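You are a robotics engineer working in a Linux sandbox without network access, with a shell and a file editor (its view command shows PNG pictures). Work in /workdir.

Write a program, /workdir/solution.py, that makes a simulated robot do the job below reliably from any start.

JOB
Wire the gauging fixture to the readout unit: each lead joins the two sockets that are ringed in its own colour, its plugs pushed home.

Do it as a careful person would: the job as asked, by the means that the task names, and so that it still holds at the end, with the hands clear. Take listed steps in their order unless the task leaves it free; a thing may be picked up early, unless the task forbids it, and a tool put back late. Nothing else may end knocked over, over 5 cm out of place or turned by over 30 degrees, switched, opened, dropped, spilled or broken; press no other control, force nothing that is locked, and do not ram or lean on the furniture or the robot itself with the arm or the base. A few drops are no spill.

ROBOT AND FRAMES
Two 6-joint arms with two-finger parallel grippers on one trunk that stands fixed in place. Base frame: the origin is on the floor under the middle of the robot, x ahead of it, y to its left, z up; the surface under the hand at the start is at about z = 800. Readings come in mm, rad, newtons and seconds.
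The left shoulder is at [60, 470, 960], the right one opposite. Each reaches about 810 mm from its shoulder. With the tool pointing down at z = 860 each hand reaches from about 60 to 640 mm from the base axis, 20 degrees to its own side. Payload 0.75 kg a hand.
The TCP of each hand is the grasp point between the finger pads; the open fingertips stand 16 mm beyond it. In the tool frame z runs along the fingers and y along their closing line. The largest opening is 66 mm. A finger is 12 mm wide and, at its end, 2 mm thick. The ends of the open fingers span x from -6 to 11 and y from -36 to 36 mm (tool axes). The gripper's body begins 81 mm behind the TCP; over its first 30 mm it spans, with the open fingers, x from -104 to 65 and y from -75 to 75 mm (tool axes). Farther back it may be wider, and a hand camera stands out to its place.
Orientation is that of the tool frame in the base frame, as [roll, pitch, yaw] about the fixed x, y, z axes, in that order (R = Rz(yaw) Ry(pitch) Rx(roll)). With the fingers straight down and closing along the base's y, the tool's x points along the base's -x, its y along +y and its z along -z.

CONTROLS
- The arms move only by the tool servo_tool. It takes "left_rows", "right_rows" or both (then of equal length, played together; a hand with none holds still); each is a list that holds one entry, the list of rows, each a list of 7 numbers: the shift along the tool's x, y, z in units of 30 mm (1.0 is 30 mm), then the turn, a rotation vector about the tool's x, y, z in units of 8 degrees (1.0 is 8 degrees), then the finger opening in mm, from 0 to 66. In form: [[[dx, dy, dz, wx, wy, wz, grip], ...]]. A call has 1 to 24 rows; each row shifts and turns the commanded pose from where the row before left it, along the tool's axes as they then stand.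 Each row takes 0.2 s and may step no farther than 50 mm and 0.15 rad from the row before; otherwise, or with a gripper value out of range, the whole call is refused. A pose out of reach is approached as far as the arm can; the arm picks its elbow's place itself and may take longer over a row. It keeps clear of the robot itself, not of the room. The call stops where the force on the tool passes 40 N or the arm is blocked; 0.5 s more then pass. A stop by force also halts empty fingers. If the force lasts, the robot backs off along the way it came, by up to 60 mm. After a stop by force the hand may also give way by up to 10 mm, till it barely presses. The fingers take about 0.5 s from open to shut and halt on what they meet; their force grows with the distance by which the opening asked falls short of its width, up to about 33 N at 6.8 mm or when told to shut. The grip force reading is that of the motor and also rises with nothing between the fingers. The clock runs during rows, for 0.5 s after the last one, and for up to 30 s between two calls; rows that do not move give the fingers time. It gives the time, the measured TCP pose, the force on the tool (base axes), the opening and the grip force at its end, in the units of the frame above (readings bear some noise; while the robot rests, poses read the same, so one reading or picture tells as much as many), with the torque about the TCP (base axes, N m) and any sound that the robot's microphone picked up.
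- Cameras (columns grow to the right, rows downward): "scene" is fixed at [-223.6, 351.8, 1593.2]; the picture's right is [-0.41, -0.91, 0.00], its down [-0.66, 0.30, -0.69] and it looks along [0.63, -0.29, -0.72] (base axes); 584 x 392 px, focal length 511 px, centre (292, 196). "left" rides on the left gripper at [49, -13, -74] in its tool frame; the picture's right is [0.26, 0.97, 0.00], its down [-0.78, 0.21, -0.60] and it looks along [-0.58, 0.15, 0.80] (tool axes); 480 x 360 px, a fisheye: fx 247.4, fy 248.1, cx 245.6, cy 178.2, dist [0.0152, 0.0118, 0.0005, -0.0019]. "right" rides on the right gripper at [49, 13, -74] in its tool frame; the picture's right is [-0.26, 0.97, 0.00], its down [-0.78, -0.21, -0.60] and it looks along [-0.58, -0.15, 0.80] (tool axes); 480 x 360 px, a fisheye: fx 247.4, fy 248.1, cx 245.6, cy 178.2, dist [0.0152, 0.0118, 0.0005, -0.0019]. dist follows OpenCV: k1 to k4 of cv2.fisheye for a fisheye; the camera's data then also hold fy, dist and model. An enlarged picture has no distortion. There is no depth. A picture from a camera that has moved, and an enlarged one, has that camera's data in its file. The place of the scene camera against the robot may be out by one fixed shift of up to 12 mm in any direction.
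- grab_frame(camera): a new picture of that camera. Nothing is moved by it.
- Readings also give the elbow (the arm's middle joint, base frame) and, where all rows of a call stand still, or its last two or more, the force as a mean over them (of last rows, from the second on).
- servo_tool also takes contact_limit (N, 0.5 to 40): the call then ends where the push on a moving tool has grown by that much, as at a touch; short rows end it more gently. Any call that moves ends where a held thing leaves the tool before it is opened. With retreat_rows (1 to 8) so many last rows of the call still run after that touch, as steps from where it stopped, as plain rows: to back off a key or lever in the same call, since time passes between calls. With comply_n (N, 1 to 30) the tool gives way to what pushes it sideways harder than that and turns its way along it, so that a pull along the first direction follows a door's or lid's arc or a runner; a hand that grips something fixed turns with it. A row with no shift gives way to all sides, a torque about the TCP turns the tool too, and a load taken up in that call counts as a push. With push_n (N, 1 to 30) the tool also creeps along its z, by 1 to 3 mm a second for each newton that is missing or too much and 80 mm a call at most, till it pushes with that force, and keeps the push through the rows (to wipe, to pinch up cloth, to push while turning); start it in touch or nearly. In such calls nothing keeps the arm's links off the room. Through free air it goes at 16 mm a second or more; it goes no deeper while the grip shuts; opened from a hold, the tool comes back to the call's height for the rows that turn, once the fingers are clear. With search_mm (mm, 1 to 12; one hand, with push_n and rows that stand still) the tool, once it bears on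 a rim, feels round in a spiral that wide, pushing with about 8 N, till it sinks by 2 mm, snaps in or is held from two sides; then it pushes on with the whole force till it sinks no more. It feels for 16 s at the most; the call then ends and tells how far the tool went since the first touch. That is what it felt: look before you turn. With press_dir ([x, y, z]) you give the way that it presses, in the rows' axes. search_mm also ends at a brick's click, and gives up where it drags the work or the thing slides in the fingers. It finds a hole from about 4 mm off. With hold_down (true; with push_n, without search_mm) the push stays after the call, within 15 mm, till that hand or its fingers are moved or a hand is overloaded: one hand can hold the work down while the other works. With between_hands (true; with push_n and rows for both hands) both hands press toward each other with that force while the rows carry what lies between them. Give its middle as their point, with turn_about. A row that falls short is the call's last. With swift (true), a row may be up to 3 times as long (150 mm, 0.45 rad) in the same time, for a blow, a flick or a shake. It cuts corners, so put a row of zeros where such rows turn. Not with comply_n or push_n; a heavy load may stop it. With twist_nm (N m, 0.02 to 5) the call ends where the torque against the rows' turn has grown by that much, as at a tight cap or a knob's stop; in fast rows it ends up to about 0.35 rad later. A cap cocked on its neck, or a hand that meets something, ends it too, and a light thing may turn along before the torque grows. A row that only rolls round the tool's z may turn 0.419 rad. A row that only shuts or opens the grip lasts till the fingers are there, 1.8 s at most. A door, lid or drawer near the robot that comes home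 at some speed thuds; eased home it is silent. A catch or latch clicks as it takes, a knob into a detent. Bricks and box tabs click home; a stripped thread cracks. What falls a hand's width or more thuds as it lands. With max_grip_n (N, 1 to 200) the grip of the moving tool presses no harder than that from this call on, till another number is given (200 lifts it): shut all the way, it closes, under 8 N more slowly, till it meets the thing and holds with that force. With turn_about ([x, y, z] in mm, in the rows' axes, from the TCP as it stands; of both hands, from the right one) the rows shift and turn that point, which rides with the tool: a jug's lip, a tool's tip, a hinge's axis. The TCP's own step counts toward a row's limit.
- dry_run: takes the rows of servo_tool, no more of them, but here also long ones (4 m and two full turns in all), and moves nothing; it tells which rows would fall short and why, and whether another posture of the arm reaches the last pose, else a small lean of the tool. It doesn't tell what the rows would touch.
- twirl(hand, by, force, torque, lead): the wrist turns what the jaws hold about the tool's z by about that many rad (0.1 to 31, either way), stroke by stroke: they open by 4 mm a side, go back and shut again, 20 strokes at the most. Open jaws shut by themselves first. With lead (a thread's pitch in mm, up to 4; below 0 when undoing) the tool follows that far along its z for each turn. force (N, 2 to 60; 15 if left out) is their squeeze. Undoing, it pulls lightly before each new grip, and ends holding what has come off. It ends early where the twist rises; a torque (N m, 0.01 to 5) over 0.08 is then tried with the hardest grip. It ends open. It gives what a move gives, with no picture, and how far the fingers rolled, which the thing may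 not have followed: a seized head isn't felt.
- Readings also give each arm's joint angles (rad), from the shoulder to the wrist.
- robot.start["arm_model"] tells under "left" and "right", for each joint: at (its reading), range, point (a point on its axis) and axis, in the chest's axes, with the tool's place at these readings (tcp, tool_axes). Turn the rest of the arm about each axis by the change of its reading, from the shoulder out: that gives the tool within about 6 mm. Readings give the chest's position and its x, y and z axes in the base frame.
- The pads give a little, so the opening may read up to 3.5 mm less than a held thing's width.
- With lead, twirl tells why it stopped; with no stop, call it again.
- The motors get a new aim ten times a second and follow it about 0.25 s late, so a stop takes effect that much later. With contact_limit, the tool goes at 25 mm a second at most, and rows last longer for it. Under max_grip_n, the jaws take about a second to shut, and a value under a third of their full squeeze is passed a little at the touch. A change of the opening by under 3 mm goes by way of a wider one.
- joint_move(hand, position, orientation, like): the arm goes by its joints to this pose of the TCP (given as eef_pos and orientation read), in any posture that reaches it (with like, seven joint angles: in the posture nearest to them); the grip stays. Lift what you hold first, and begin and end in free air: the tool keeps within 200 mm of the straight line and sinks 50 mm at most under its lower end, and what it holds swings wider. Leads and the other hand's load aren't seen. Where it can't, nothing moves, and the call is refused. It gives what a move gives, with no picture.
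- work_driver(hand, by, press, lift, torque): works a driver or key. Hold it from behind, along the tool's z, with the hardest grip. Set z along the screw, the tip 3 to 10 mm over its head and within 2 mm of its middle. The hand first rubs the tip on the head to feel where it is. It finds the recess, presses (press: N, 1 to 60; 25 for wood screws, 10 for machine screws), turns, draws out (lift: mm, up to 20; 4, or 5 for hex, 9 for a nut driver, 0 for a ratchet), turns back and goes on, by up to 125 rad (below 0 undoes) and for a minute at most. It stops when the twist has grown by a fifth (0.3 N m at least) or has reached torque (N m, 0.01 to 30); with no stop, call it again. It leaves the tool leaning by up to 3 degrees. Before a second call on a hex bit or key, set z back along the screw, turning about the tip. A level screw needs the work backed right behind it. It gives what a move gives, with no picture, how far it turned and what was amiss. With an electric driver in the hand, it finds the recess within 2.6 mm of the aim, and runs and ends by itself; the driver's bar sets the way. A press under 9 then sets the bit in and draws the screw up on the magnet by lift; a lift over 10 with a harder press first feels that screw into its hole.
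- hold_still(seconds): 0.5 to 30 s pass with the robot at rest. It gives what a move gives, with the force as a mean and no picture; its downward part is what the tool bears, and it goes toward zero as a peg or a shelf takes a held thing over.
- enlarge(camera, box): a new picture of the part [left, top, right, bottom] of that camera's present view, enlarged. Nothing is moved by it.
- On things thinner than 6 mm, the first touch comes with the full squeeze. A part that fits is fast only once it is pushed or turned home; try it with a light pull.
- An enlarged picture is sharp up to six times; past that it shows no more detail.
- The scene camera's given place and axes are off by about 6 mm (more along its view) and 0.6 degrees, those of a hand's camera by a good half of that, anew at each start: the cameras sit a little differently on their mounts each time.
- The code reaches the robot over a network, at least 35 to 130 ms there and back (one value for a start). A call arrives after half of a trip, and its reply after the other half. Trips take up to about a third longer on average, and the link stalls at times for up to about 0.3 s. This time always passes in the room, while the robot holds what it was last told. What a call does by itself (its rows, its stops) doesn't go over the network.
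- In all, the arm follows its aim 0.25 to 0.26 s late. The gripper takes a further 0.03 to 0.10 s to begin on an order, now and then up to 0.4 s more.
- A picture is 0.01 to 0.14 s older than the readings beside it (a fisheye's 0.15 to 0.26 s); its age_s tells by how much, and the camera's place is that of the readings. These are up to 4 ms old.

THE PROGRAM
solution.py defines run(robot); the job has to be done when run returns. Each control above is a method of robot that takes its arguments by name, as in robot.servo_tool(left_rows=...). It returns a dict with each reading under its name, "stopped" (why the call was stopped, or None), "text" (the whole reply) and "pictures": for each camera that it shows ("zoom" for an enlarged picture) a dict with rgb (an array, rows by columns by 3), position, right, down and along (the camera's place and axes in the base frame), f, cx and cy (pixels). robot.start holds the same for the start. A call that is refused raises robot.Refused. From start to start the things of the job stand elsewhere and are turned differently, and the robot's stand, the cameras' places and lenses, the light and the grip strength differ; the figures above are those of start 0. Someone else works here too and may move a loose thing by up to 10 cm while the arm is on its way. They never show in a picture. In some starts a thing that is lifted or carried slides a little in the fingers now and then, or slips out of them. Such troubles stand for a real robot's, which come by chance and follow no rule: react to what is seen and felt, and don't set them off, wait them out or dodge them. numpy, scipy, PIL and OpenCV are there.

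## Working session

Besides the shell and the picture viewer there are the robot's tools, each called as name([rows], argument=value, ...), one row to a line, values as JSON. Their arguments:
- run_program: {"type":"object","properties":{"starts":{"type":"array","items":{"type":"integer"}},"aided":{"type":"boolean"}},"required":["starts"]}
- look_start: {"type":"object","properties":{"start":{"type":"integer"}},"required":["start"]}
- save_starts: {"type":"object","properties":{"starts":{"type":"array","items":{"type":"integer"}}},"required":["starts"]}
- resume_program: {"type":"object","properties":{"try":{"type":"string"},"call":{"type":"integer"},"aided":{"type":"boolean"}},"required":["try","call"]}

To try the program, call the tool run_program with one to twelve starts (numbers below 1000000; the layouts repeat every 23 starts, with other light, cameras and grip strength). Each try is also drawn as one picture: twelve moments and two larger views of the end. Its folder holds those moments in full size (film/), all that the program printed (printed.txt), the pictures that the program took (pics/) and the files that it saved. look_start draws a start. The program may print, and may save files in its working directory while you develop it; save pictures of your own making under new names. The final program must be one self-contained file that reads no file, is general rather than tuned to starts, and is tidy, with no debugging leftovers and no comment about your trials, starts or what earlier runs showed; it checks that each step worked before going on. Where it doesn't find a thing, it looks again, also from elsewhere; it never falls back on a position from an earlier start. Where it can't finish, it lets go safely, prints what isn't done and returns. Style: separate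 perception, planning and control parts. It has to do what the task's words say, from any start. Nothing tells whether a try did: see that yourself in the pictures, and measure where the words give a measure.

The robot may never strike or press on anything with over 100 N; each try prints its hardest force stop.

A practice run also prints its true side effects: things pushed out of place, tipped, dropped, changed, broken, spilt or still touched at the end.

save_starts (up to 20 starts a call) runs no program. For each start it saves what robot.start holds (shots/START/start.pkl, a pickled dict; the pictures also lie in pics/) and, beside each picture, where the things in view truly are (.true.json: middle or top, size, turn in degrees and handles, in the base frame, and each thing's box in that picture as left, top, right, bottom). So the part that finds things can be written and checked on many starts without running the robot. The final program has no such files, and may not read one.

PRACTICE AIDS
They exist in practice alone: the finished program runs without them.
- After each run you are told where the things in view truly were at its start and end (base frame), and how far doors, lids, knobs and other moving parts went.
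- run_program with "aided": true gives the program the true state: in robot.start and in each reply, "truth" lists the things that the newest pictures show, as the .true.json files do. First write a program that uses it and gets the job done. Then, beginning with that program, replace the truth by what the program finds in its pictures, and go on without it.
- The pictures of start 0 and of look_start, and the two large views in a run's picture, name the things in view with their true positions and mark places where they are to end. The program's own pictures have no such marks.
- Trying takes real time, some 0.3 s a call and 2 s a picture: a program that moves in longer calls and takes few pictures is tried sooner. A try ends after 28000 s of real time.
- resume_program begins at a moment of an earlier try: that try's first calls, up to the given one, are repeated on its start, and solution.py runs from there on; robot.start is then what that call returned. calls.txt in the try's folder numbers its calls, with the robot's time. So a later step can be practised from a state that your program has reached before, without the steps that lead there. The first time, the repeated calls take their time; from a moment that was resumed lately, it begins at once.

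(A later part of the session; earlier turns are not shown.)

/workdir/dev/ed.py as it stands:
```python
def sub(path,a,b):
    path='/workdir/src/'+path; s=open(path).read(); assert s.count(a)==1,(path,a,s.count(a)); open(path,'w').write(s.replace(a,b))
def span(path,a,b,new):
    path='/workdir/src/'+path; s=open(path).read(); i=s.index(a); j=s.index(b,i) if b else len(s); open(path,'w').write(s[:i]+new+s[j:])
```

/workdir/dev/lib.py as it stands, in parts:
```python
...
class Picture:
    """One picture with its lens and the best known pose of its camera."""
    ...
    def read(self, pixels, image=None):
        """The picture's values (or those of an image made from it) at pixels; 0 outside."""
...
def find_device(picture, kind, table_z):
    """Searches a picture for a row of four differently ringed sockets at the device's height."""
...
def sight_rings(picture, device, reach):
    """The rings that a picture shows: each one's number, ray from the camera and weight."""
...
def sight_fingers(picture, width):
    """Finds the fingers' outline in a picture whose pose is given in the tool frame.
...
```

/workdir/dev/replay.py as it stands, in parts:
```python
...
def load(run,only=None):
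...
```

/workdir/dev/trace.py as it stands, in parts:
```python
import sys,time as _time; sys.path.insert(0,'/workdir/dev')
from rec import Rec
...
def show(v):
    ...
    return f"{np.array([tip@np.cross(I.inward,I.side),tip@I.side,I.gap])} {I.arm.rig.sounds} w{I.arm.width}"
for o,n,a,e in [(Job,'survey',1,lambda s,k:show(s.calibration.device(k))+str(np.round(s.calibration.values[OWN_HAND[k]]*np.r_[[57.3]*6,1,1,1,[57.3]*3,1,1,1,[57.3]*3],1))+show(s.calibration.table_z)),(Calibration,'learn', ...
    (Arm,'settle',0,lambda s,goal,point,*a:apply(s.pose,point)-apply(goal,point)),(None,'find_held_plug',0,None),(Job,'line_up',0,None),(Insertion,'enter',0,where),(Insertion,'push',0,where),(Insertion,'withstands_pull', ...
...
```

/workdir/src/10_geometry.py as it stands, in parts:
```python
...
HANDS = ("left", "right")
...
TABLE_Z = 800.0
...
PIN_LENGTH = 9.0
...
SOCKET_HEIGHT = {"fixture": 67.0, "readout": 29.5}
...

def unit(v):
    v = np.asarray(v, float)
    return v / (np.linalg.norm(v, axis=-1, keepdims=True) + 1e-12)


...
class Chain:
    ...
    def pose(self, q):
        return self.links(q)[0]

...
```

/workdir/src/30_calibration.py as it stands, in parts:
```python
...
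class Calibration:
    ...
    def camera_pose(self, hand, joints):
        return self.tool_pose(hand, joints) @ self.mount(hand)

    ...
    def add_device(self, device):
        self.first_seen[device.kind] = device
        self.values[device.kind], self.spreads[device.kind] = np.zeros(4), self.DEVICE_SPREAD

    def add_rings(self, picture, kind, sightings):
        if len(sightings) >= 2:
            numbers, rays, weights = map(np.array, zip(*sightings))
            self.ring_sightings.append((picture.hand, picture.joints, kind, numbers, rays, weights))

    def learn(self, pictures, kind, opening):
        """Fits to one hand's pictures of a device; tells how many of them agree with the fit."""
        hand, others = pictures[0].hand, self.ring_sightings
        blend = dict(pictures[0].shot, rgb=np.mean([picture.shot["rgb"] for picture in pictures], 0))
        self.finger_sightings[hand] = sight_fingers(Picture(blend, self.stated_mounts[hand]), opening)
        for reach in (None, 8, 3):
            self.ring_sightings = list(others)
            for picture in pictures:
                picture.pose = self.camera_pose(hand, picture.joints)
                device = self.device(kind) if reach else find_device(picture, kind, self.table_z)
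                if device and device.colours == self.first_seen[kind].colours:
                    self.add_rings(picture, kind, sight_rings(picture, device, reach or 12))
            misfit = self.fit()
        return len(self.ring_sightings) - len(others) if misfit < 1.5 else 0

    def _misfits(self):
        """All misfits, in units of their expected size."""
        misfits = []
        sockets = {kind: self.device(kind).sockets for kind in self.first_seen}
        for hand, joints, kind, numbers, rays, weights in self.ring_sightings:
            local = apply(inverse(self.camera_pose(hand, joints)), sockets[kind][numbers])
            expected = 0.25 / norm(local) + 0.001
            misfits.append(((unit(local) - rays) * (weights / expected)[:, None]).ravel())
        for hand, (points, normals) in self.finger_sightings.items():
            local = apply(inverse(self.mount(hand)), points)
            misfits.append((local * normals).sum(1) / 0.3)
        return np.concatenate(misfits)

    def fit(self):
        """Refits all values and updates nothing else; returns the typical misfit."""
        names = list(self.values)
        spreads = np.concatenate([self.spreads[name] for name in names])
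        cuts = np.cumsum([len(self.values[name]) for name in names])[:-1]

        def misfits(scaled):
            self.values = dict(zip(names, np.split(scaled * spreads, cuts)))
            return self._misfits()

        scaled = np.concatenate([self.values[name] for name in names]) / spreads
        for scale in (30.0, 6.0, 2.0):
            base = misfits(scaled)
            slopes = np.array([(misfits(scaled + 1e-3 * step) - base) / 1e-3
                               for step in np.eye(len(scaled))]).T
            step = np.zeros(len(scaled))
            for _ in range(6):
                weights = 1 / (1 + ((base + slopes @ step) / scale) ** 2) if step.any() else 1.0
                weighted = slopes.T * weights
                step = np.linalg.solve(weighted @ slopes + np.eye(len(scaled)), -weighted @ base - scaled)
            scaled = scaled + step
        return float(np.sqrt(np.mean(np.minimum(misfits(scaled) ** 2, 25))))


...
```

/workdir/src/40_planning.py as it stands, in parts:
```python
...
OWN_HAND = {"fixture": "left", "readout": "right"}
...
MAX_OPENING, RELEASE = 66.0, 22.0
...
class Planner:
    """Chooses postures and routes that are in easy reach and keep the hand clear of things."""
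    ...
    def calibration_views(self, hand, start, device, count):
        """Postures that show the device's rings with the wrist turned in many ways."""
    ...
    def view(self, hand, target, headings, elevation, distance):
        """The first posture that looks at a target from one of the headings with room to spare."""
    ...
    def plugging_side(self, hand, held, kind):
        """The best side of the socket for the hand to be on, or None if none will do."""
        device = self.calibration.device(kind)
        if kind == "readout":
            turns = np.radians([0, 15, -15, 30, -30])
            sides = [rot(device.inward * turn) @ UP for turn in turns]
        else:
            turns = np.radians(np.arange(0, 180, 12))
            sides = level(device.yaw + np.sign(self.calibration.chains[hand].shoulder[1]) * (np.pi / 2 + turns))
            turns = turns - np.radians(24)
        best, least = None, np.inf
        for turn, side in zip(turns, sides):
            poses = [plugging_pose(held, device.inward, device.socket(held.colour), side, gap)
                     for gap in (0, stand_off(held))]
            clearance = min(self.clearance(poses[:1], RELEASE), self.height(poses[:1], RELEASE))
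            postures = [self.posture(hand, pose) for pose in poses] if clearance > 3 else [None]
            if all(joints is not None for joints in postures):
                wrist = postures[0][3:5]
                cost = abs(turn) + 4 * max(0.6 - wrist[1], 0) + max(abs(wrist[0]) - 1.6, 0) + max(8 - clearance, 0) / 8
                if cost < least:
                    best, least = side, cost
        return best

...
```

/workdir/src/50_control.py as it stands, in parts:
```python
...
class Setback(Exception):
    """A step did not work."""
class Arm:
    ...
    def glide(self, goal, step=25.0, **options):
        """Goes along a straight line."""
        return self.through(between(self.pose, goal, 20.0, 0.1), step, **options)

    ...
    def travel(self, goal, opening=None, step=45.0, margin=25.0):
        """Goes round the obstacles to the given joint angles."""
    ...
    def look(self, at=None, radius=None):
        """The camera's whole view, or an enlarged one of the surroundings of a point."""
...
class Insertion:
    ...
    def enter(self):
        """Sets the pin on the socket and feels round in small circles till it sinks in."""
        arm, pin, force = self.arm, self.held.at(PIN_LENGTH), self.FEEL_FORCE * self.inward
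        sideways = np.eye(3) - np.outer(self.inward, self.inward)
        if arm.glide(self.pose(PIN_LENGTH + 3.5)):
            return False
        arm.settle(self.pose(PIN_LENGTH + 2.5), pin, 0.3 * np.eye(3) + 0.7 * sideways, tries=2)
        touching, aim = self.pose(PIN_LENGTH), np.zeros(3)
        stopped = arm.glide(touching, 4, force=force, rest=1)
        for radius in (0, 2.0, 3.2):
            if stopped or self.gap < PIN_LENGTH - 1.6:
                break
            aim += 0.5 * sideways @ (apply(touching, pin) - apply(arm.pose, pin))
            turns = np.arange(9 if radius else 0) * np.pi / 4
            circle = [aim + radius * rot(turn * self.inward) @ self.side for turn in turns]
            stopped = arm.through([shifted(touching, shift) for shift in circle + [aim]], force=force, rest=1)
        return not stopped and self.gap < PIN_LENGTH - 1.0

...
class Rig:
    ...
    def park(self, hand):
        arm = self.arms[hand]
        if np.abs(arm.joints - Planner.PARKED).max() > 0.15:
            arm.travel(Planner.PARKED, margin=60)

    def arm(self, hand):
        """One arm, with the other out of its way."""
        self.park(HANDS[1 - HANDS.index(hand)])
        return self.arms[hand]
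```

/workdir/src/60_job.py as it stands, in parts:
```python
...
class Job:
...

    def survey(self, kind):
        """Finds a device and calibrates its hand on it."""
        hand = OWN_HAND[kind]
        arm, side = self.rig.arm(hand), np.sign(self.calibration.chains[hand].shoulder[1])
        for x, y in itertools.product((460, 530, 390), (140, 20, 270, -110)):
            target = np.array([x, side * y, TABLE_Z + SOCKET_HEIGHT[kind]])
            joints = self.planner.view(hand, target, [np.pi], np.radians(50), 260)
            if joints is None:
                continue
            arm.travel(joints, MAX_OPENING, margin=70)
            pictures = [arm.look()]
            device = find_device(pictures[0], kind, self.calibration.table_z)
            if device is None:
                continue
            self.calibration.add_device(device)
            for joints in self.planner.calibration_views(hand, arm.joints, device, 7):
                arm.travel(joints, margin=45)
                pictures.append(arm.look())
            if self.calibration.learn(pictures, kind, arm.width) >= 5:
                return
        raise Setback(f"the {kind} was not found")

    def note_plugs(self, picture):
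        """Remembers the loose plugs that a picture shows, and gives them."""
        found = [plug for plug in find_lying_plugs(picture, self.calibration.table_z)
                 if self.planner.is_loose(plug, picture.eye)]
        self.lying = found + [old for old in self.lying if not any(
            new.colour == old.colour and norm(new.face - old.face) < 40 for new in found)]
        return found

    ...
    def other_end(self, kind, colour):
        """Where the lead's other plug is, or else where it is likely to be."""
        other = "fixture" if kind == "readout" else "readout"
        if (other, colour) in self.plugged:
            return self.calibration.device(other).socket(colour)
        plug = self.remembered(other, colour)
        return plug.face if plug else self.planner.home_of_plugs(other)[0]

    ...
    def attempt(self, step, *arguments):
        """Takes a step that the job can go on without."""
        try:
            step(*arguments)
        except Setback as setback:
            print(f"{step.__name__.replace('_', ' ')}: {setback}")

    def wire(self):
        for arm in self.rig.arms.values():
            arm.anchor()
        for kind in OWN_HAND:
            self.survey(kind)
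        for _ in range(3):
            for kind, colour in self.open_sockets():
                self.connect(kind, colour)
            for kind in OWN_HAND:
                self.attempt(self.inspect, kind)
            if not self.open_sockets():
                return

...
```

View /workdir/view/a.png

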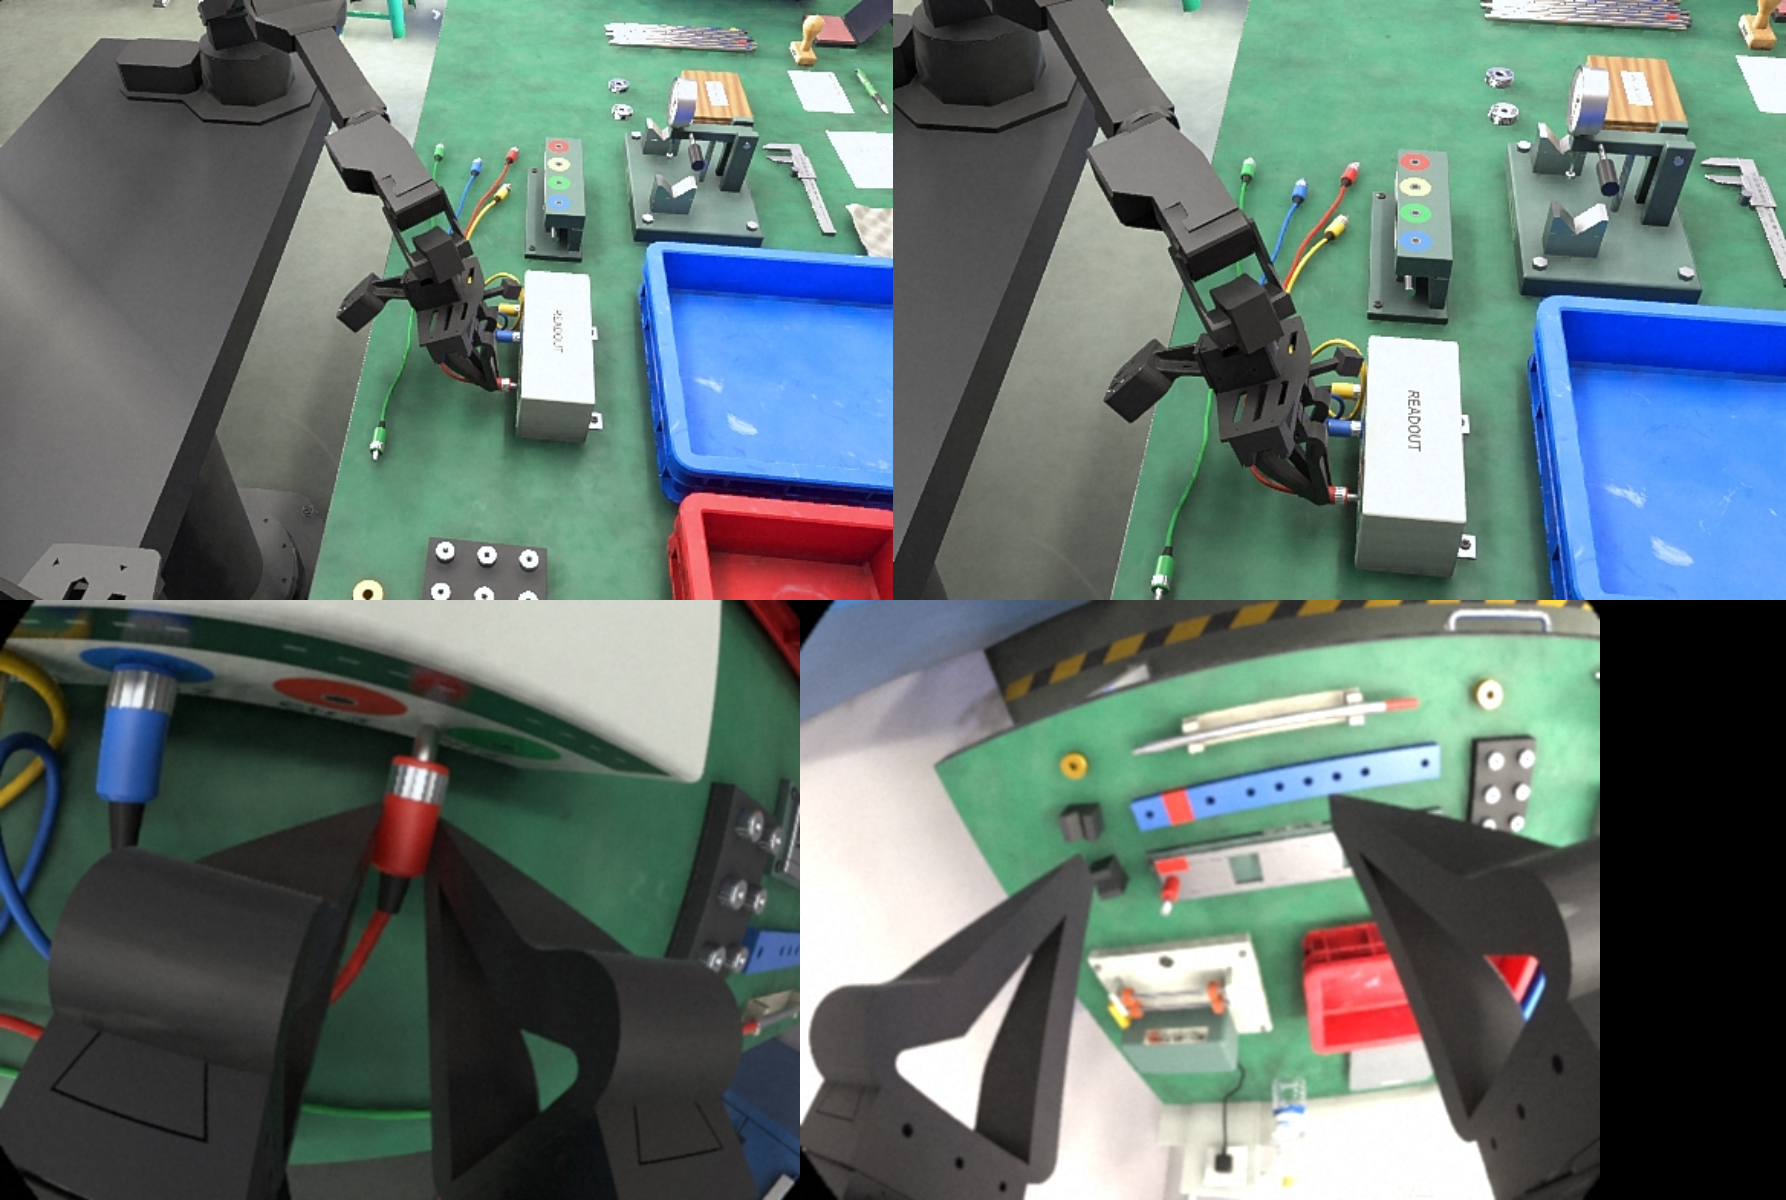

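```bash
cd /workdir; cat > /tmp/e.py <<'E'
import sys; sys.path.insert(0,'/workdir/dev')
from ed import *
span('30_calibration.py','    def learn(','    def _misfits','''    def add_fingers(self, pictures, opening):
        """Sights the fingers in the blend of one hand's pictures, where all else blurs."""
        hand = pictures[0].hand
        blend = dict(pictures[0].shot, rgb=np.mean([picture.shot["rgb"] for picture in pictures], 0))
        self.finger_sightings[hand] = sight_fingers(Picture(blend, self.stated_mounts[hand]), opening)

    def learn(self, pictures, kind, needed):
        """Fits to one hand's pictures of a device; keeps the fit if enough of them agree with it."""
        others, values = self.ring_sightings, self.values
        for reach in (None, 8, 3):
            self.ring_sightings = list(others)
            for picture in pictures:
                picture.pose = self.camera_pose(picture.hand, picture.joints)
                device = self.device(kind) if reach else find_device(picture, kind, self.table_z)
                if device and device.colours == self.first_seen[kind].colours:
                    self.add_rings(picture, kind, sight_rings(picture, device, reach or 12))
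            misfit = self.fit()
        if misfit < 1.5 and len(self.ring_sightings) >= len(others) + needed:
            return True
        self.ring_sightings, self.values = others, values
        return False

    def has_sighted(self, hand, kind):
        return any((sighting[0], sighting[2]) == (hand, kind) for sighting in self.ring_sightings)

''')
sub('30_calibration.py','"""Refits all values and updates nothing else; returns the typical misfit."""','"""Refits all values; returns the typical misfit."""')
span('60_job.py','    def survey(','    def note_plugs','''    def tour(self, arm, kind, count):
        """Pictures of a device from many sides."""
        pictures = []
        for joints in self.planner.calibration_views(arm.hand, arm.joints, self.calibration.device(kind), count):
            arm.travel(joints, MAX_OPENING, margin=45)
            pictures.append(arm.look())
        return pictures

    def survey(self, kind):
        """Finds a device and calibrates its hand on it."""
        hand = OWN_HAND[kind]
        arm, side = self.rig.arm(hand), np.sign(self.calibration.chains[hand].shoulder[1])
        for x, y in itertools.product((460, 530, 390), (140, 20, 270, -110)):
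            target = np.array([x, side * y, TABLE_Z + SOCKET_HEIGHT[kind]])
            joints = self.planner.view(hand, target, [np.pi], np.radians(50), 260)
            if joints is None:
                continue
            arm.travel(joints, MAX_OPENING, margin=70)
            picture = arm.look()
            device = find_device(picture, kind, self.calibration.table_z)
            if device is None:
                continue
            self.calibration.add_device(device)
            pictures = [picture, *self.tour(arm, kind, 7)]
            self.calibration.add_fingers(pictures, arm.width)
            if self.calibration.learn(pictures, kind, needed=5):
                return
        raise Setback(f"the {kind} was not found")

    def cross_check(self, kind):
        """Has the other hand sight a device too, so that both arms agree on where things are."""
        pictures = self.tour(self.rig.arm(other_of(HANDS, OWN_HAND[kind])), kind, 4)
        if len(pictures) > 1:
            self.calibration.learn(pictures, kind, needed=2)

''')
sub('60_job.py','''            self.survey(kind)
''','''            self.survey(kind)
        for kind in OWN_HAND:
            self.attempt(self.cross_check, kind)
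''')
sub('60_job.py','other = "fixture" if kind == "readout" else "readout"','other = other_of(OWN_HAND, kind)')
sub('50_control.py','self.park(HANDS[1 - HANDS.index(hand)])','self.park(other_of(HANDS, hand))')
sub('10_geometry.py','def unit(v):','''def other_of(pair, one):
    return next(other for other in pair if other != one)


def unit(v):''')
sub('40_planning.py','''or None if none will do."""
        device = self.calibration.device(kind)
''','''or None if none will do."""
        if not self.calibration.has_sighted(hand, kind):
            return None
        device = self.calibration.device(kind)
''')
sub('50_control.py','''        if arm.glide(self.pose(PIN_LENGTH + 3.5)):
''','''        if arm.glide(self.pose(PIN_LENGTH + 3.5)) or self.gap > PIN_LENGTH + 10:
''')
E
python /tmp/e.py
python - <<'E'
s=open('/workdir/dev/trace.py').read()
s=s.replace("(Calibration,'learn',0,None)","(Calibration,'learn',0,None),(Job,'cross_check',1,lambda s,k:show([s.calibration.device(k) for k in OWN_HAND])+''.join(str(np.round(s.calibration.values[h][:6]*57.3,1)) for h in HANDS))")
open('/workdir/dev/trace.py','w').write(s)
E
python dev/build.py dev/trace.py; cat > /tmp/a.py <<'E'
import sys; sys.path.insert(0,'/workdir/dev')
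from replay import *
for run in ['018_start4','018_start3','018_start12','018_start8']:
    L,cal,Ps=load(run,lambda n:False); pl=Planner(cal)
    for hand,kind in (('left','readout'),('right','fixture')):
        v=pl.calibration_views(hand,Planner.PARKED,cal.device(kind),99); print(run,hand,kind,cal.device(kind).middle,len(v))
E
OMP_NUM_THREADS=1 python /tmp/a.py
```

```text
018_start4 left readout [504.7 -31.4 830. ] 28
018_start4 right fixture [524.6 245.7 867.3] 0
018_start3 left readout [ 388.8 -108.5  829.9] 23
018_start3 right fixture [430.5 157.4 867.5] 12
018_start12 left readout [ 459.  -179.   832.5] 11
018_start12 right fixture [469.8  97.6 869.6] 18
018_start8 left readout [389.  -67.4 829.7] 31
018_start8 right fixture [425.8 190.9 867.4] 9
```

run_program(starts=[4,16,17,18,19,22,0,6,15], aided=true)

```text
start 4: the program ran to its end; ended at 649 s after 290 calls; force stops 0; side effects: none; picture: runs/020_start4/film.png
truly, at the start (base frame, mm): green lead middle [363.0, 123.0, 802.0]; green plug middle [362.0, 372.0, 806.0], turned -1.0 degrees; green plug middle [356.0, -125.0, 806.0], turned 179.0 degrees; red lead middle [398.0, 226.0, 797.0]; red plug middle [474.0, 444.0, 807.0], turned -8.0 degrees; red plug middle [296.0, 93.0, 701.0], turned 136.0 degrees; blue lead middle [409.0, 97.0, 802.0]; blue plug middle [408.0, 342.0, 806.0], turned -6.0 degrees; blue plug middle [419.0, -147.0, 806.0], turned 177.0 degrees; yellow lead middle [403.0, 37.0, 805.0]; yellow plug middle [383.0, 269.0, 807.0], turned 15.0 degrees; yellow plug middle [364.0, -202.0, 806.0], turned 170.0 degrees; drill bush middle [434.0, -240.0, 815.0], turned -90.0 degrees; drill bush middle [470.0, -240.0, 815.0], turned -90.0 degrees;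 thumb nut middle [373.0, -280.0, 807.0], turned -90.0 degrees; drill bush middle [434.0, -276.0, 815.0], turned -90.0 degrees
truly, at the end (base frame, mm): green lead middle [448.0, 81.0, 868.0]; green plug middle [528.0, 235.0, 881.0], turned -56.0 degrees; green plug middle [478.0, -75.0, 830.0], turned -92.0 degrees; red lead middle [492.0, 122.0, 876.0]; red plug middle [529.0, 314.0, 882.0], turned -10.0 degrees; red plug middle [478.0, -35.0, 830.0], turned -90.0 degrees; blue lead middle [450.0, 106.0, 861.0]; blue plug middle [528.0, 194.0, 882.0], turned -148.0 degrees; blue plug middle [478.0, 5.0, 830.0], turned -91.0 degrees; yellow lead middle [486.0, 130.0, 862.0]; yellow plug middle [528.0, 275.0, 881.0], turned 165.0 degrees; yellow plug middle [478.0, 45.0, 830.0], turned -90.0 degrees; shaft blank middle [374.0, -480.0, 819.0], turned 90.0 degrees; bush plate middle [438.0, -480.0, 806.0], turned -89.0 degrees; vee block middle [432.0, -685.0, 815.0], turned -12.0 degrees; thumb nut middle [373.0, -280.0, 807.0], turned -90.0 degrees
truly, parts that move: dial needle turns from 0 (shut) to 576 (open) degrees: -0.1 at the start, -0.1 to -0.1 on the way, -0.1 at the end; dial arm turns from 0 (shut) to 100 (open) degrees: -0 at the start, -0 to -0 on the way, -0 at the end; dial plunger slides from 0 (shut) to 8 (open) mm: -0 at the start, -0 to -0 on the way, -0 at the end
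red at the readout: no plug was seen that the fingers can reach
All four leads are connected.

start 16: the program ran to its end; ended at 749 s after 404 calls; force stops 0; side effects: none; picture: runs/020_start16/film.png
truly, at the start (base frame, mm): green lead middle [358.0, -36.0, 802.0]; green plug middle [352.0, 213.0, 806.0], turned 1.0 degrees; green plug middle [357.0, -285.0, 806.0], turned -179.0 degrees; red lead middle [395.0, -30.0, 803.0]; red plug middle [392.0, 214.0, 806.0], turned 0.0 degrees; red plug middle [392.0, -274.0, 806.0], turned 180.0 degrees; blue lead middle [425.0, -30.0, 803.0]; blue plug middle [421.0, 219.0, 806.0], turned 0.0 degrees; blue plug middle [421.0, -279.0, 806.0], turned 180.0 degrees; yellow lead middle [453.0, -30.0, 803.0]; yellow plug middle [450.0, 214.0, 806.0], turned 0.0 degrees; yellow plug middle [450.0, -274.0, 806.0], turned 180.0 degrees; dial arm middle [688.0, 166.0, 925.0], turned to -0.0 degrees (shut 0.0, open 100.0); drill bush middle [434.0, -390.0, 815.0], turned -90.0 degrees; dial plunger middle [675.0, 170.0, 874.0], slid to -0.0 (shut 0.0, open 8.0); thumb nut middle [373.0, -430.0, 807.0], turned -90.0 degrees
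truly, at the end (base frame, mm): green lead middle [443.0, -68.0, 862.0]; green plug middle [528.0, 85.0, 881.0], turned -54.0 degrees; green plug middle [477.0, -225.0, 830.0], turned -82.0 degrees; red lead middle [391.0, -18.0, 808.0]; red plug middle [391.0, 215.0, 807.0], turned 3.0 degrees; red plug middle [478.0, -185.0, 830.0], turned -88.0 degrees; blue lead middle [500.0, -58.0, 878.0]; blue plug middle [528.0, 45.0, 881.0], turned -7.0 degrees; blue plug middle [478.0, -145.0, 830.0], turned -90.0 degrees; yellow lead middle [456.0, -5.0, 808.0]; yellow plug middle [456.0, 214.0, 807.0], turned -178.0 degrees; yellow plug middle [478.0, -105.0, 830.0], turned -92.0 degrees; thumb nut middle [373.0, -430.0, 807.0], turned -90.0 degrees; drill bush middle [434.0, -426.0, 815.0], turned -90.0 degrees; shaft blank middle [374.0, -630.0, 819.0], turned 90.0 degrees; drill bush middle [434.0, -390.0, 815.0], turned -90.0 degrees
truly, parts that move: dial arm turns from 0 (shut) to 100 (open) degrees: -0 at the start, -0 to -0 on the way, -0 at the end; dial plunger slides from 0 (shut) to 8 (open) mm: -0 at the start, -0 to -0 on the way, -0 at the end; dial needle turns from 0 (shut) to 576 (open) degrees: -0.1 at the start, -0.1 to -0.1 on the way, -0.1 at the end
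yellow at the fixture: the fingers did not get beside the plug
yellow at the fixture: the fingers did not get beside the plug
yellow at the fixture: the fingers did not get beside the plug
yellow at the fixture: the fingers did not get beside the plug
yellow at the fixture: the fingers did not get beside the plug
red at the fixture: the fingers did not get beside the plug
red at the fixture: the fingers did not get beside the plug
red at the fixture: the fingers did not get beside the plug
red at the fixture: the fingers did not get beside the plug
red at the fixture: the fingers did not get beside the plug
yellow at the fixture: the fingers did not get beside the plug
yellow at the fixture: the fingers did not get beside the plug
yellow at the fixture: the fingers did not get beside the plug
yellow at the fixture: the fingers did not get beside the plug
yellow at the fixture: the fingers did not get beside the plug
red at the fixture: the fingers did not get beside the plug
red at the fixture: the fingers did not get beside the plug
red at the fixture: the fingers did not get beside the plug
red at the fixture: the fingers did not get beside the plug
red at the fixture: the fingers did not get beside the plug
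yellow at the fixture: the fingers did not get beside the plug
yellow at the fixture: the fingers did not get beside the plug
yellow at the fixture: the fingers did not get beside the plug
yellow at the fixture: the fingers did not get beside the plug
yellow at the fixture: the fingers did not get beside the plug
red at the fixture: the fingers did not get beside the plug
red at the fixture: the fingers did not get beside the plug
red at the fixture: the fingers did not get beside the plug
red at the fixture: the fingers did not get beside the plug
red at the fixture: the fingers did not get beside the plug
Not done: yellow at the fixture, red at the fixture

start 17: the program ran to its end; ended at 2 s after 5 calls; force stops 0; side effects: none; picture: runs/020_start17/film.png
truly, at the start (base frame, mm): green lead middle [252.0, 35.0, 802.0]; green plug middle [252.0, 284.0, 806.0], turned -1.0 degrees; green plug middle [245.0, -213.0, 806.0], turned 179.0 degrees; red lead middle [290.0, 19.0, 803.0]; red plug middle [290.0, 263.0, 806.0], turned -1.0 degrees; red plug middle [283.0, -224.0, 806.0], turned 179.0 degrees; blue lead middle [325.0, 20.0, 803.0]; blue plug middle [321.0, 269.0, 806.0], turned 0.0 degrees; blue plug middle [321.0, -229.0, 806.0], turned 180.0 degrees; yellow lead middle [350.0, -42.0, 803.0]; yellow plug middle [341.0, 202.0, 806.0], turned 1.0 degrees; yellow plug middle [351.0, -286.0, 806.0], turned -179.0 degrees; dial arm middle [588.0, 216.0, 925.0], turned to -0.0 degrees (shut 0.0, open 100.0); drill bush middle [334.0, -340.0, 815.0], turned -90.0 degrees; drill bush middle [370.0, -340.0, 815.0], turned -90.0 degrees; drill bush middle [406.0, -340.0, 815.0], turned -90.0 degrees
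truly, at the end (base frame, mm): green lead middle [252.0, 35.0, 802.0]; green plug middle [252.0, 284.0, 806.0], turned -1.0 degrees; green plug middle [245.0, -213.0, 806.0], turned 179.0 degrees; red lead middle [290.0, 19.0, 803.0]; red plug middle [290.0, 263.0, 806.0], turned -1.0 degrees; red plug middle [283.0, -224.0, 806.0], turned 179.0 degrees; blue lead middle [325.0, 20.0, 803.0]; blue plug middle [321.0, 269.0, 806.0], turned 0.0 degrees; blue plug middle [321.0, -229.0, 806.0], turned 180.0 degrees; yellow lead middle [350.0, -42.0, 803.0]; yellow plug middle [341.0, 202.0, 806.0], turned 1.0 degrees; yellow plug middle [351.0, -286.0, 806.0], turned -179.0 degrees; dial needle middle [564.0, 220.0, 931.0], turned to -0.1 degrees (shut 0.0, open 576.0); dial arm middle [588.0, 216.0, 925.0], turned to -0.0 degrees (shut 0.0, open 100.0); drill bush middle [334.0, -340.0, 815.0], turned -90.0 degrees; drill bush middle [370.0, -340.0, 815.0], turned -90.0 degrees
truly, parts that move: dial arm turns from 0 (shut) to 100 (open) degrees: -0 at the start, -0 to -0 on the way, -0 at the end; dial needle turns from 0 (shut) to 576 (open) degrees: -0.1 at the start, -0.1 to -0.1 on the way, -0.1 at the end
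wire: a move was stopped: refused (66.1 is not a number from 0 to 66)
park: a move was stopped: refused (66.1 is not a number from 0 to 66)
park: a move was stopped: refused (66.1 is not a number from 0 to 66)
Not done: blue at the readout, green at the readout, yellow at the readout, red at the readout, red at the fixture, yellow at the fixture, green at the fixture, blue at the fixture

start 18: the program ran to its end; ended at 2 s after 5 calls; force stops 0; side effects: none; picture: runs/020_start18/film.png
truly, at the start (base frame, mm): green lead middle [316.0, -80.0, 802.0]; green plug middle [313.0, 169.0, 806.0], turned 0.0 degrees; green plug middle [313.0, -329.0, 806.0], turned 180.0 degrees; red lead middle [345.0, -80.0, 803.0]; red plug middle [342.0, 164.0, 806.0], turned 0.0 degrees; red plug middle [342.0, -324.0, 806.0], turned 180.0 degrees; blue lead middle [375.0, -80.0, 803.0]; blue plug middle [371.0, 169.0, 806.0], turned 0.0 degrees; blue plug middle [371.0, -329.0, 806.0], turned 180.0 degrees; yellow lead middle [418.0, -101.0, 803.0]; yellow plug middle [414.0, 143.0, 806.0], turned 0.0 degrees; yellow plug middle [414.0, -345.0, 806.0], turned 180.0 degrees; drill bush middle [384.0, -440.0, 815.0], turned -90.0 degrees; drill bush middle [420.0, -440.0, 815.0], turned -90.0 degrees; drill bush middle [384.0, -476.0, 815.0], turned -90.0 degrees; drill bush middle [456.0, -440.0, 815.0], turned -90.0 degrees
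truly, at the end (base frame, mm): green lead middle [316.0, -80.0, 802.0]; green plug middle [313.0, 169.0, 806.0], turned 0.0 degrees; green plug middle [313.0, -329.0, 806.0], turned 180.0 degrees; red lead middle [345.0, -80.0, 803.0]; red plug middle [342.0, 164.0, 806.0], turned 0.0 degrees; red plug middle [342.0, -324.0, 806.0], turned 180.0 degrees; blue lead middle [375.0, -80.0, 803.0]; blue plug middle [371.0, 169.0, 806.0], turned 0.0 degrees; blue plug middle [371.0, -329.0, 806.0], turned 180.0 degrees; yellow lead middle [418.0, -101.0, 803.0]; yellow plug middle [414.0, 143.0, 806.0], turned 0.0 degrees; yellow plug middle [414.0, -345.0, 806.0], turned 180.0 degrees; drill bush middle [384.0, -440.0, 815.0], turned -90.0 degrees; drill bush middle [420.0, -440.0, 815.0], turned -90.0 degrees; drill bush middle [384.0, -476.0, 815.0], turned -90.0 degrees; drill bush middle [456.0, -440.0, 815.0], turned -90.0 degrees
wire: a move was stopped: refused (66.1 is not a number from 0 to 66)
park: a move was stopped: refused (66.1 is not a number from 0 to 66)
park: a move was stopped: refused (66.1 is not a number from 0 to 66)
Not done: blue at the readout, green at the readout, yellow at the readout, red at the readout, red at the fixture, yellow at the fixture, green at the fixture, blue at the fixture

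start 19: the program ran to its end; ended at 2 s after 5 calls; force stops 0; side effects: none; picture: runs/020_start19/film.png
truly, at the start (base frame, mm): green lead middle [308.0, 33.0, 802.0]; green plug middle [297.0, 282.0, 806.0], turned 2.0 degrees; green plug middle [311.0, -215.0, 806.0], turned -178.0 degrees; red lead middle [345.0, 20.0, 803.0]; red plug middle [342.0, 264.0, 806.0], turned 0.0 degrees; red plug middle [342.0, -224.0, 806.0], turned 180.0 degrees; blue lead middle [375.0, 20.0, 803.0]; blue plug middle [371.0, 269.0, 806.0], turned 0.0 degrees; blue plug middle [371.0, -229.0, 806.0], turned 180.0 degrees; yellow lead middle [428.0, 66.0, 803.0]; yellow plug middle [443.0, 309.0, 806.0], turned -8.0 degrees; yellow plug middle [408.0, -177.0, 806.0], turned 176.0 degrees; drill bush middle [384.0, -340.0, 815.0], turned -90.0 degrees; drill bush middle [420.0, -340.0, 815.0], turned -90.0 degrees; drill bush middle [456.0, -340.0, 815.0], turned -90.0 degrees; drill bush middle [384.0, -376.0, 815.0], turned -90.0 degrees
truly, at the end (base frame, mm): green lead middle [308.0, 33.0, 802.0]; green plug middle [297.0, 282.0, 806.0], turned 2.0 degrees; green plug middle [311.0, -215.0, 806.0], turned -178.0 degrees; red lead middle [345.0, 20.0, 803.0]; red plug middle [342.0, 264.0, 806.0], turned 0.0 degrees; red plug middle [342.0, -224.0, 806.0], turned 180.0 degrees; blue lead middle [375.0, 20.0, 803.0]; blue plug middle [371.0, 269.0, 806.0], turned 0.0 degrees; blue plug middle [371.0, -229.0, 806.0], turned 180.0 degrees; yellow lead middle [428.0, 66.0, 803.0]; yellow plug middle [443.0, 309.0, 806.0], turned -8.0 degrees; yellow plug middle [408.0, -177.0, 806.0], turned 176.0 degrees; drill bush middle [384.0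, -340.0, 815.0], turned -90.0 degrees; drill bush middle [420.0, -340.0, 815.0], turned -90.0 degrees; drill bush middle [456.0, -340.0, 815.0], turned -90.0 degrees; drill bush middle [384.0, -376.0, 815.0], turned -90.0 degrees
wire: a move was stopped: refused (66.1 is not a number from 0 to 66)
park: a move was stopped: refused (66.1 is not a number from 0 to 66)
park: a move was stopped: refused (66.1 is not a number from 0 to 66)
Not done: blue at the readout, green at the readout, yellow at the readout, red at the readout, red at the fixture, yellow at the fixture, green at the fixture, blue at the fixture

start 22: the program ran to its end; ended at 2 s after 5 calls; force stops 0; side effects: none; picture: runs/020_start22/film.png
truly, at the start (base frame, mm): green lead middle [263.0, 54.0, 802.0]; green plug middle [259.0, 303.0, 806.0], turned 1.0 degrees; green plug middle [257.0, -194.0, 806.0], turned 180.0 degrees; red lead middle [283.0, 128.0, 803.0]; red plug middle [263.0, 371.0, 806.0], turned 5.0 degrees; red plug middle [277.0, -113.0, 806.0], turned 169.0 degrees; blue lead middle [310.0, 60.0, 803.0]; blue plug middle [312.0, 309.0, 806.0], turned -1.0 degrees; blue plug middle [299.0, -189.0, 806.0], turned 177.0 degrees; yellow lead middle [364.0, 101.0, 803.0]; yellow plug middle [364.0, 345.0, 806.0], turned -1.0 degrees; yellow plug middle [357.0, -143.0, 806.0], turned 179.0 degrees; dial arm middle [588.0, 266.0, 925.0], turned to -0.0 degrees (shut 0.0, open 100.0); dial plunger middle [575.0, 270.0, 874.0], slid to -0.0 (shut 0.0, open 8.0); drill bush middle [334.0, -290.0, 815.0], turned -90.0 degrees; drill bush middle [370.0, -290.0, 815.0], turned -90.0 degrees
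truly, at the end (base frame, mm): green lead middle [263.0, 54.0, 802.0]; green plug middle [259.0, 303.0, 806.0], turned 1.0 degrees; green plug middle [257.0, -194.0, 806.0], turned 180.0 degrees; red lead middle [283.0, 128.0, 803.0]; red plug middle [263.0, 371.0, 806.0], turned 5.0 degrees; red plug middle [277.0, -113.0, 806.0], turned 169.0 degrees; blue lead middle [310.0, 60.0, 803.0]; blue plug middle [312.0, 309.0, 806.0], turned -1.0 degrees; blue plug middle [299.0, -189.0, 806.0], turned 177.0 degrees; yellow lead middle [364.0, 101.0, 803.0]; yellow plug middle [364.0, 345.0, 806.0], turned -1.0 degrees; yellow plug middle [357.0, -143.0, 806.0], turned 179.0 degrees; dial arm middle [588.0, 266.0, 925.0], turned to -0.0 degrees (shut 0.0, open 100.0); dial plunger middle [575.0, 270.0, 874.0], slid to -0.0 (shut 0.0, open 8.0); drill bush middle [334.0, -290.0, 815.0], turned -90.0 degrees; drill bush middle [370.0, -290.0, 815.0], turned -90.0 degrees
truly, parts that move: dial arm turns from 0 (shut) to 100 (open) degrees: -0 at the start, -0 to -0 on the way, -0 at the end; dial plunger slides from 0 (shut) to 8 (open) mm: -0 at the start, -0 to -0 on the way, -0 at the end
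wire: a move was stopped: refused (66.1 is not a number from 0 to 66)
park: a move was stopped: refused (66.1 is not a number from 0 to 66)
park: a move was stopped: refused (66.1 is not a number from 0 to 66)
Not done: blue at the readout, green at the readout, yellow at the readout, red at the readout, red at the fixture, yellow at the fixture, green at the fixture, blue at the fixture

start 0: the program ran to its end; ended at 488 s after 232 calls; force stops 0; side effects: none; picture: runs/020_start0/film.png
truly, at the start (base frame, mm): green lead middle [251.0, 151.0, 802.0]; green plug middle [247.0, 400.0, 806.0], turned 0.0 degrees; green plug middle [248.0, -97.0, 806.0], turned -180.0 degrees; red lead middle [295.0, 120.0, 803.0]; red plug middle [292.0, 364.0, 806.0], turned 0.0 degrees; red plug middle [292.0, -124.0, 806.0], turned 180.0 degrees; blue lead middle [325.0, 120.0, 803.0]; blue plug middle [321.0, 369.0, 806.0], turned 0.0 degrees; blue plug middle [321.0, -129.0, 806.0], turned 180.0 degrees; yellow lead middle [364.0, 147.0, 803.0]; yellow plug middle [357.0, 390.0, 806.0], turned 1.0 degrees; yellow plug middle [364.0, -97.0, 806.0], turned -179.0 degrees; dial arm middle [588.0, 316.0, 925.0], turned to -0.0 degrees (shut 0.0, open 100.0); drill bush middle [334.0, -240.0, 815.0], turned -90.0 degrees; drill bush middle [370.0, -240.0, 815.0], turned -90.0 degrees; drill bush middle [406.0, -240.0, 815.0], turned -90.0 degrees
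truly, at the end (base frame, mm): green lead middle [351.0, 81.0, 860.0]; green plug middle [428.0, 235.0, 881.0], turned -54.0 degrees; green plug middle [378.0, -75.0, 830.0], turned -92.0 degrees; red lead middle [364.0, 141.0, 862.0]; red plug middle [428.0, 315.0, 881.0], turned -44.0 degrees; red plug middle [378.0, -35.0, 830.0], turned -90.0 degrees; blue lead middle [383.0, 120.0, 840.0]; blue plug middle [428.0, 195.0, 881.0], turned -55.0 degrees; blue plug middle [378.0, 5.0, 830.0], turned -87.0 degrees; yellow lead middle [367.0, 154.0, 856.0]; yellow plug middle [428.0, 275.0, 881.0], turned -15.0 degrees; yellow plug middle [378.0, 45.0, 830.0], turned 146.0 degrees; shaft blank middle [274.0, -480.0, 819.0], turned 90.0 degrees; bush plate middle [338.0, -480.0, 806.0], turned -88.0 degrees; vee block middle [332.0, -685.0, 815.0], turned -12.0 degrees; 8 mm GO ring gauge middle [535.0, 515.0, 805.0], turned -103.0 degrees
truly, parts that move: dial arm turns from 0 (shut) to 100 (open) degrees: -0 at the start, -0 to -0 on the way, -0 at the end; dial needle turns from 0 (shut) to 576 (open) degrees: -0.1 at the start, -0.1 to -0.1 on the way, -0.1 at the end; dial plunger slides from 0 (shut) to 8 (open) mm: -0 at the start, -0 to -0 on the way, -0 at the end; right bench drawer slides from 0 (shut) to 340 (open) mm: 0 at the start, 0 to 0 on the way, 0 at the end
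All four leads are connected.

start 6: the program ran to its end; ended at 447 s after 224 calls; force stops 0; side effects: none; picture: runs/020_start6/film.png
truly, at the start (base frame, mm): green lead middle [275.0, -59.0, 802.0]; green plug middle [260.0, 189.0, 806.0], turned 3.0 degrees; green plug middle [286.0, -307.0, 806.0], turned -176.0 degrees; red lead middle [300.0, 20.0, 803.0]; red plug middle [292.0, 263.0, 806.0], turned 0.0 degrees; red plug middle [311.0, -224.0, 806.0], turned -178.0 degrees; blue lead middle [325.0, 20.0, 803.0]; blue plug middle [323.0, 269.0, 806.0], turned 180.0 degrees; blue plug middle [325.0, -229.0, 806.0], turned 1.0 degrees; yellow lead middle [366.0, 11.0, 803.0]; yellow plug middle [365.0, 255.0, 806.0], turned -1.0 degrees; yellow plug middle [359.0, -233.0, 806.0], turned 179.0 degrees; drill bush middle [370.0, -340.0, 815.0], turned -90.0 degrees; drill bush middle [334.0, -340.0, 815.0], turned -90.0 degrees; drill bush middle [406.0, -340.0, 815.0], turned -90.0 degrees; dial needle middle [564.0, 220.0, 931.0], turned to -0.1 degrees (shut 0.0, open 576.0)
truly, at the end (base frame, mm): green lead middle [354.0, -27.0, 861.0]; green plug middle [428.0, 135.0, 881.0], turned -89.0 degrees; green plug middle [378.0, -175.0, 830.0], turned -86.0 degrees; red lead middle [355.0, 36.0, 866.0]; red plug middle [428.0, 215.0, 881.0], turned -91.0 degrees; red plug middle [378.0, -135.0, 830.0], turned 87.0 degrees; blue lead middle [375.0, -12.0, 851.0]; blue plug middle [428.0, 95.0, 881.0], turned -45.0 degrees; blue plug middle [378.0, -95.0, 830.0], turned 88.0 degrees; yellow lead middle [376.0, 42.0, 861.0]; yellow plug middle [428.0, 175.0, 881.0], turned 49.0 degrees; yellow plug middle [378.0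, -55.0, 830.0], turned -87.0 degrees; shaft blank middle [274.0, -580.0, 819.0], turned 90.0 degrees; bush plate middle [338.0, -580.0, 806.0], turned -89.0 degrees; drill bush middle [334.0, -376.0, 815.0], turned -90.0 degrees; drill bush middle [370.0, -376.0, 815.0], turned -90.0 degrees
truly, parts that move: dial needle turns from 0 (shut) to 576 (open) degrees: -0.1 at the start, -0.1 to -0.1 on the way, -0.1 at the end; dial arm turns from 0 (shut) to 100 (open) degrees: -0 at the start, -0 to -0 on the way, -0 at the end; dial plunger slides from 0 (shut) to 8 (open) mm: -0 at the start, -0 to -0 on the way, -0 at the end; right bench drawer slides from 0 (shut) to 340 (open) mm: 0 at the start, 0 to 0 on the way, 0 at the end
All four leads are connected.

start 15: the program ran to its end; ended at 426 s after 214 calls; force stops 0; side effects: none; picture: runs/020_start15/film.png
truly, at the start (base frame, mm): green lead middle [320.0, 129.0, 802.0]; green plug middle [322.0, 378.0, 806.0], turned -1.0 degrees; green plug middle [311.0, -120.0, 806.0], turned 179.0 degrees; red lead middle [338.0, 56.0, 803.0]; red plug middle [336.0, 299.0, 806.0], turned 0.0 degrees; red plug middle [333.0, -188.0, 806.0], turned 180.0 degrees; blue lead middle [375.0, 70.0, 803.0]; blue plug middle [371.0, 319.0, 806.0], turned 0.0 degrees; blue plug middle [371.0, -179.0, 806.0], turned 180.0 degrees; yellow lead middle [416.0, 64.0, 803.0]; yellow plug middle [407.0, 308.0, 806.0], turned 1.0 degrees; yellow plug middle [417.0, -180.0, 806.0], turned -179.0 degrees; dial arm middle [638.0, 266.0, 925.0], turned to -0.0 degrees (shut 0.0, open 100.0); dial plunger middle [625.0, 270.0, 874.0], slid to -0.0 (shut 0.0, open 8.0); drill bush middle [384.0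, -290.0, 815.0], turned -90.0 degrees; drill bush middle [420.0, -290.0, 815.0], turned -90.0 degrees
truly, at the end (base frame, mm): green lead middle [410.0, 35.0, 860.0]; green plug middle [478.0, 185.0, 881.0], turned -51.0 degrees; green plug middle [428.0, -125.0, 830.0], turned -88.0 degrees; red lead middle [407.0, 86.0, 872.0]; red plug middle [479.0, 264.0, 881.0], turned -54.0 degrees; red plug middle [428.0, -85.0, 830.0], turned -90.0 degrees; blue lead middle [412.0, 36.0, 867.0]; blue plug middle [478.0, 145.0, 881.0], turned -42.0 degrees; blue plug middle [428.0, -46.0, 830.0], turned -86.0 degrees; yellow lead middle [446.0, 95.0, 876.0]; yellow plug middle [478.0, 225.0, 881.0], turned 13.0 degrees; yellow plug middle [428.0, -5.0, 830.0], turned 84.0 degrees; shaft blank middle [324.0, -530.0, 819.0], turned 90.0 degrees; bush plate middle [388.0, -530.0, 806.0], turned -89.0 degrees; drill bush middle [384.0, -326.0, 815.0], turned -90.0 degrees; thumb nut middle [323.0, -330.0, 807.0], turned -90.0 degrees
truly, parts that move: dial arm turns from 0 (shut) to 100 (open) degrees: -0 at the start, -0 to -0 on the way, -0 at the end; dial plunger slides from 0 (shut) to 8 (open) mm: -0 at the start, -0 to -0 on the way, -0 at the end; dial needle turns from 0 (shut) to 576 (open) degrees: -0.1 at the start, -0.1 to -0.1 on the way, -0.1 at the end
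All four leads are connected.
```

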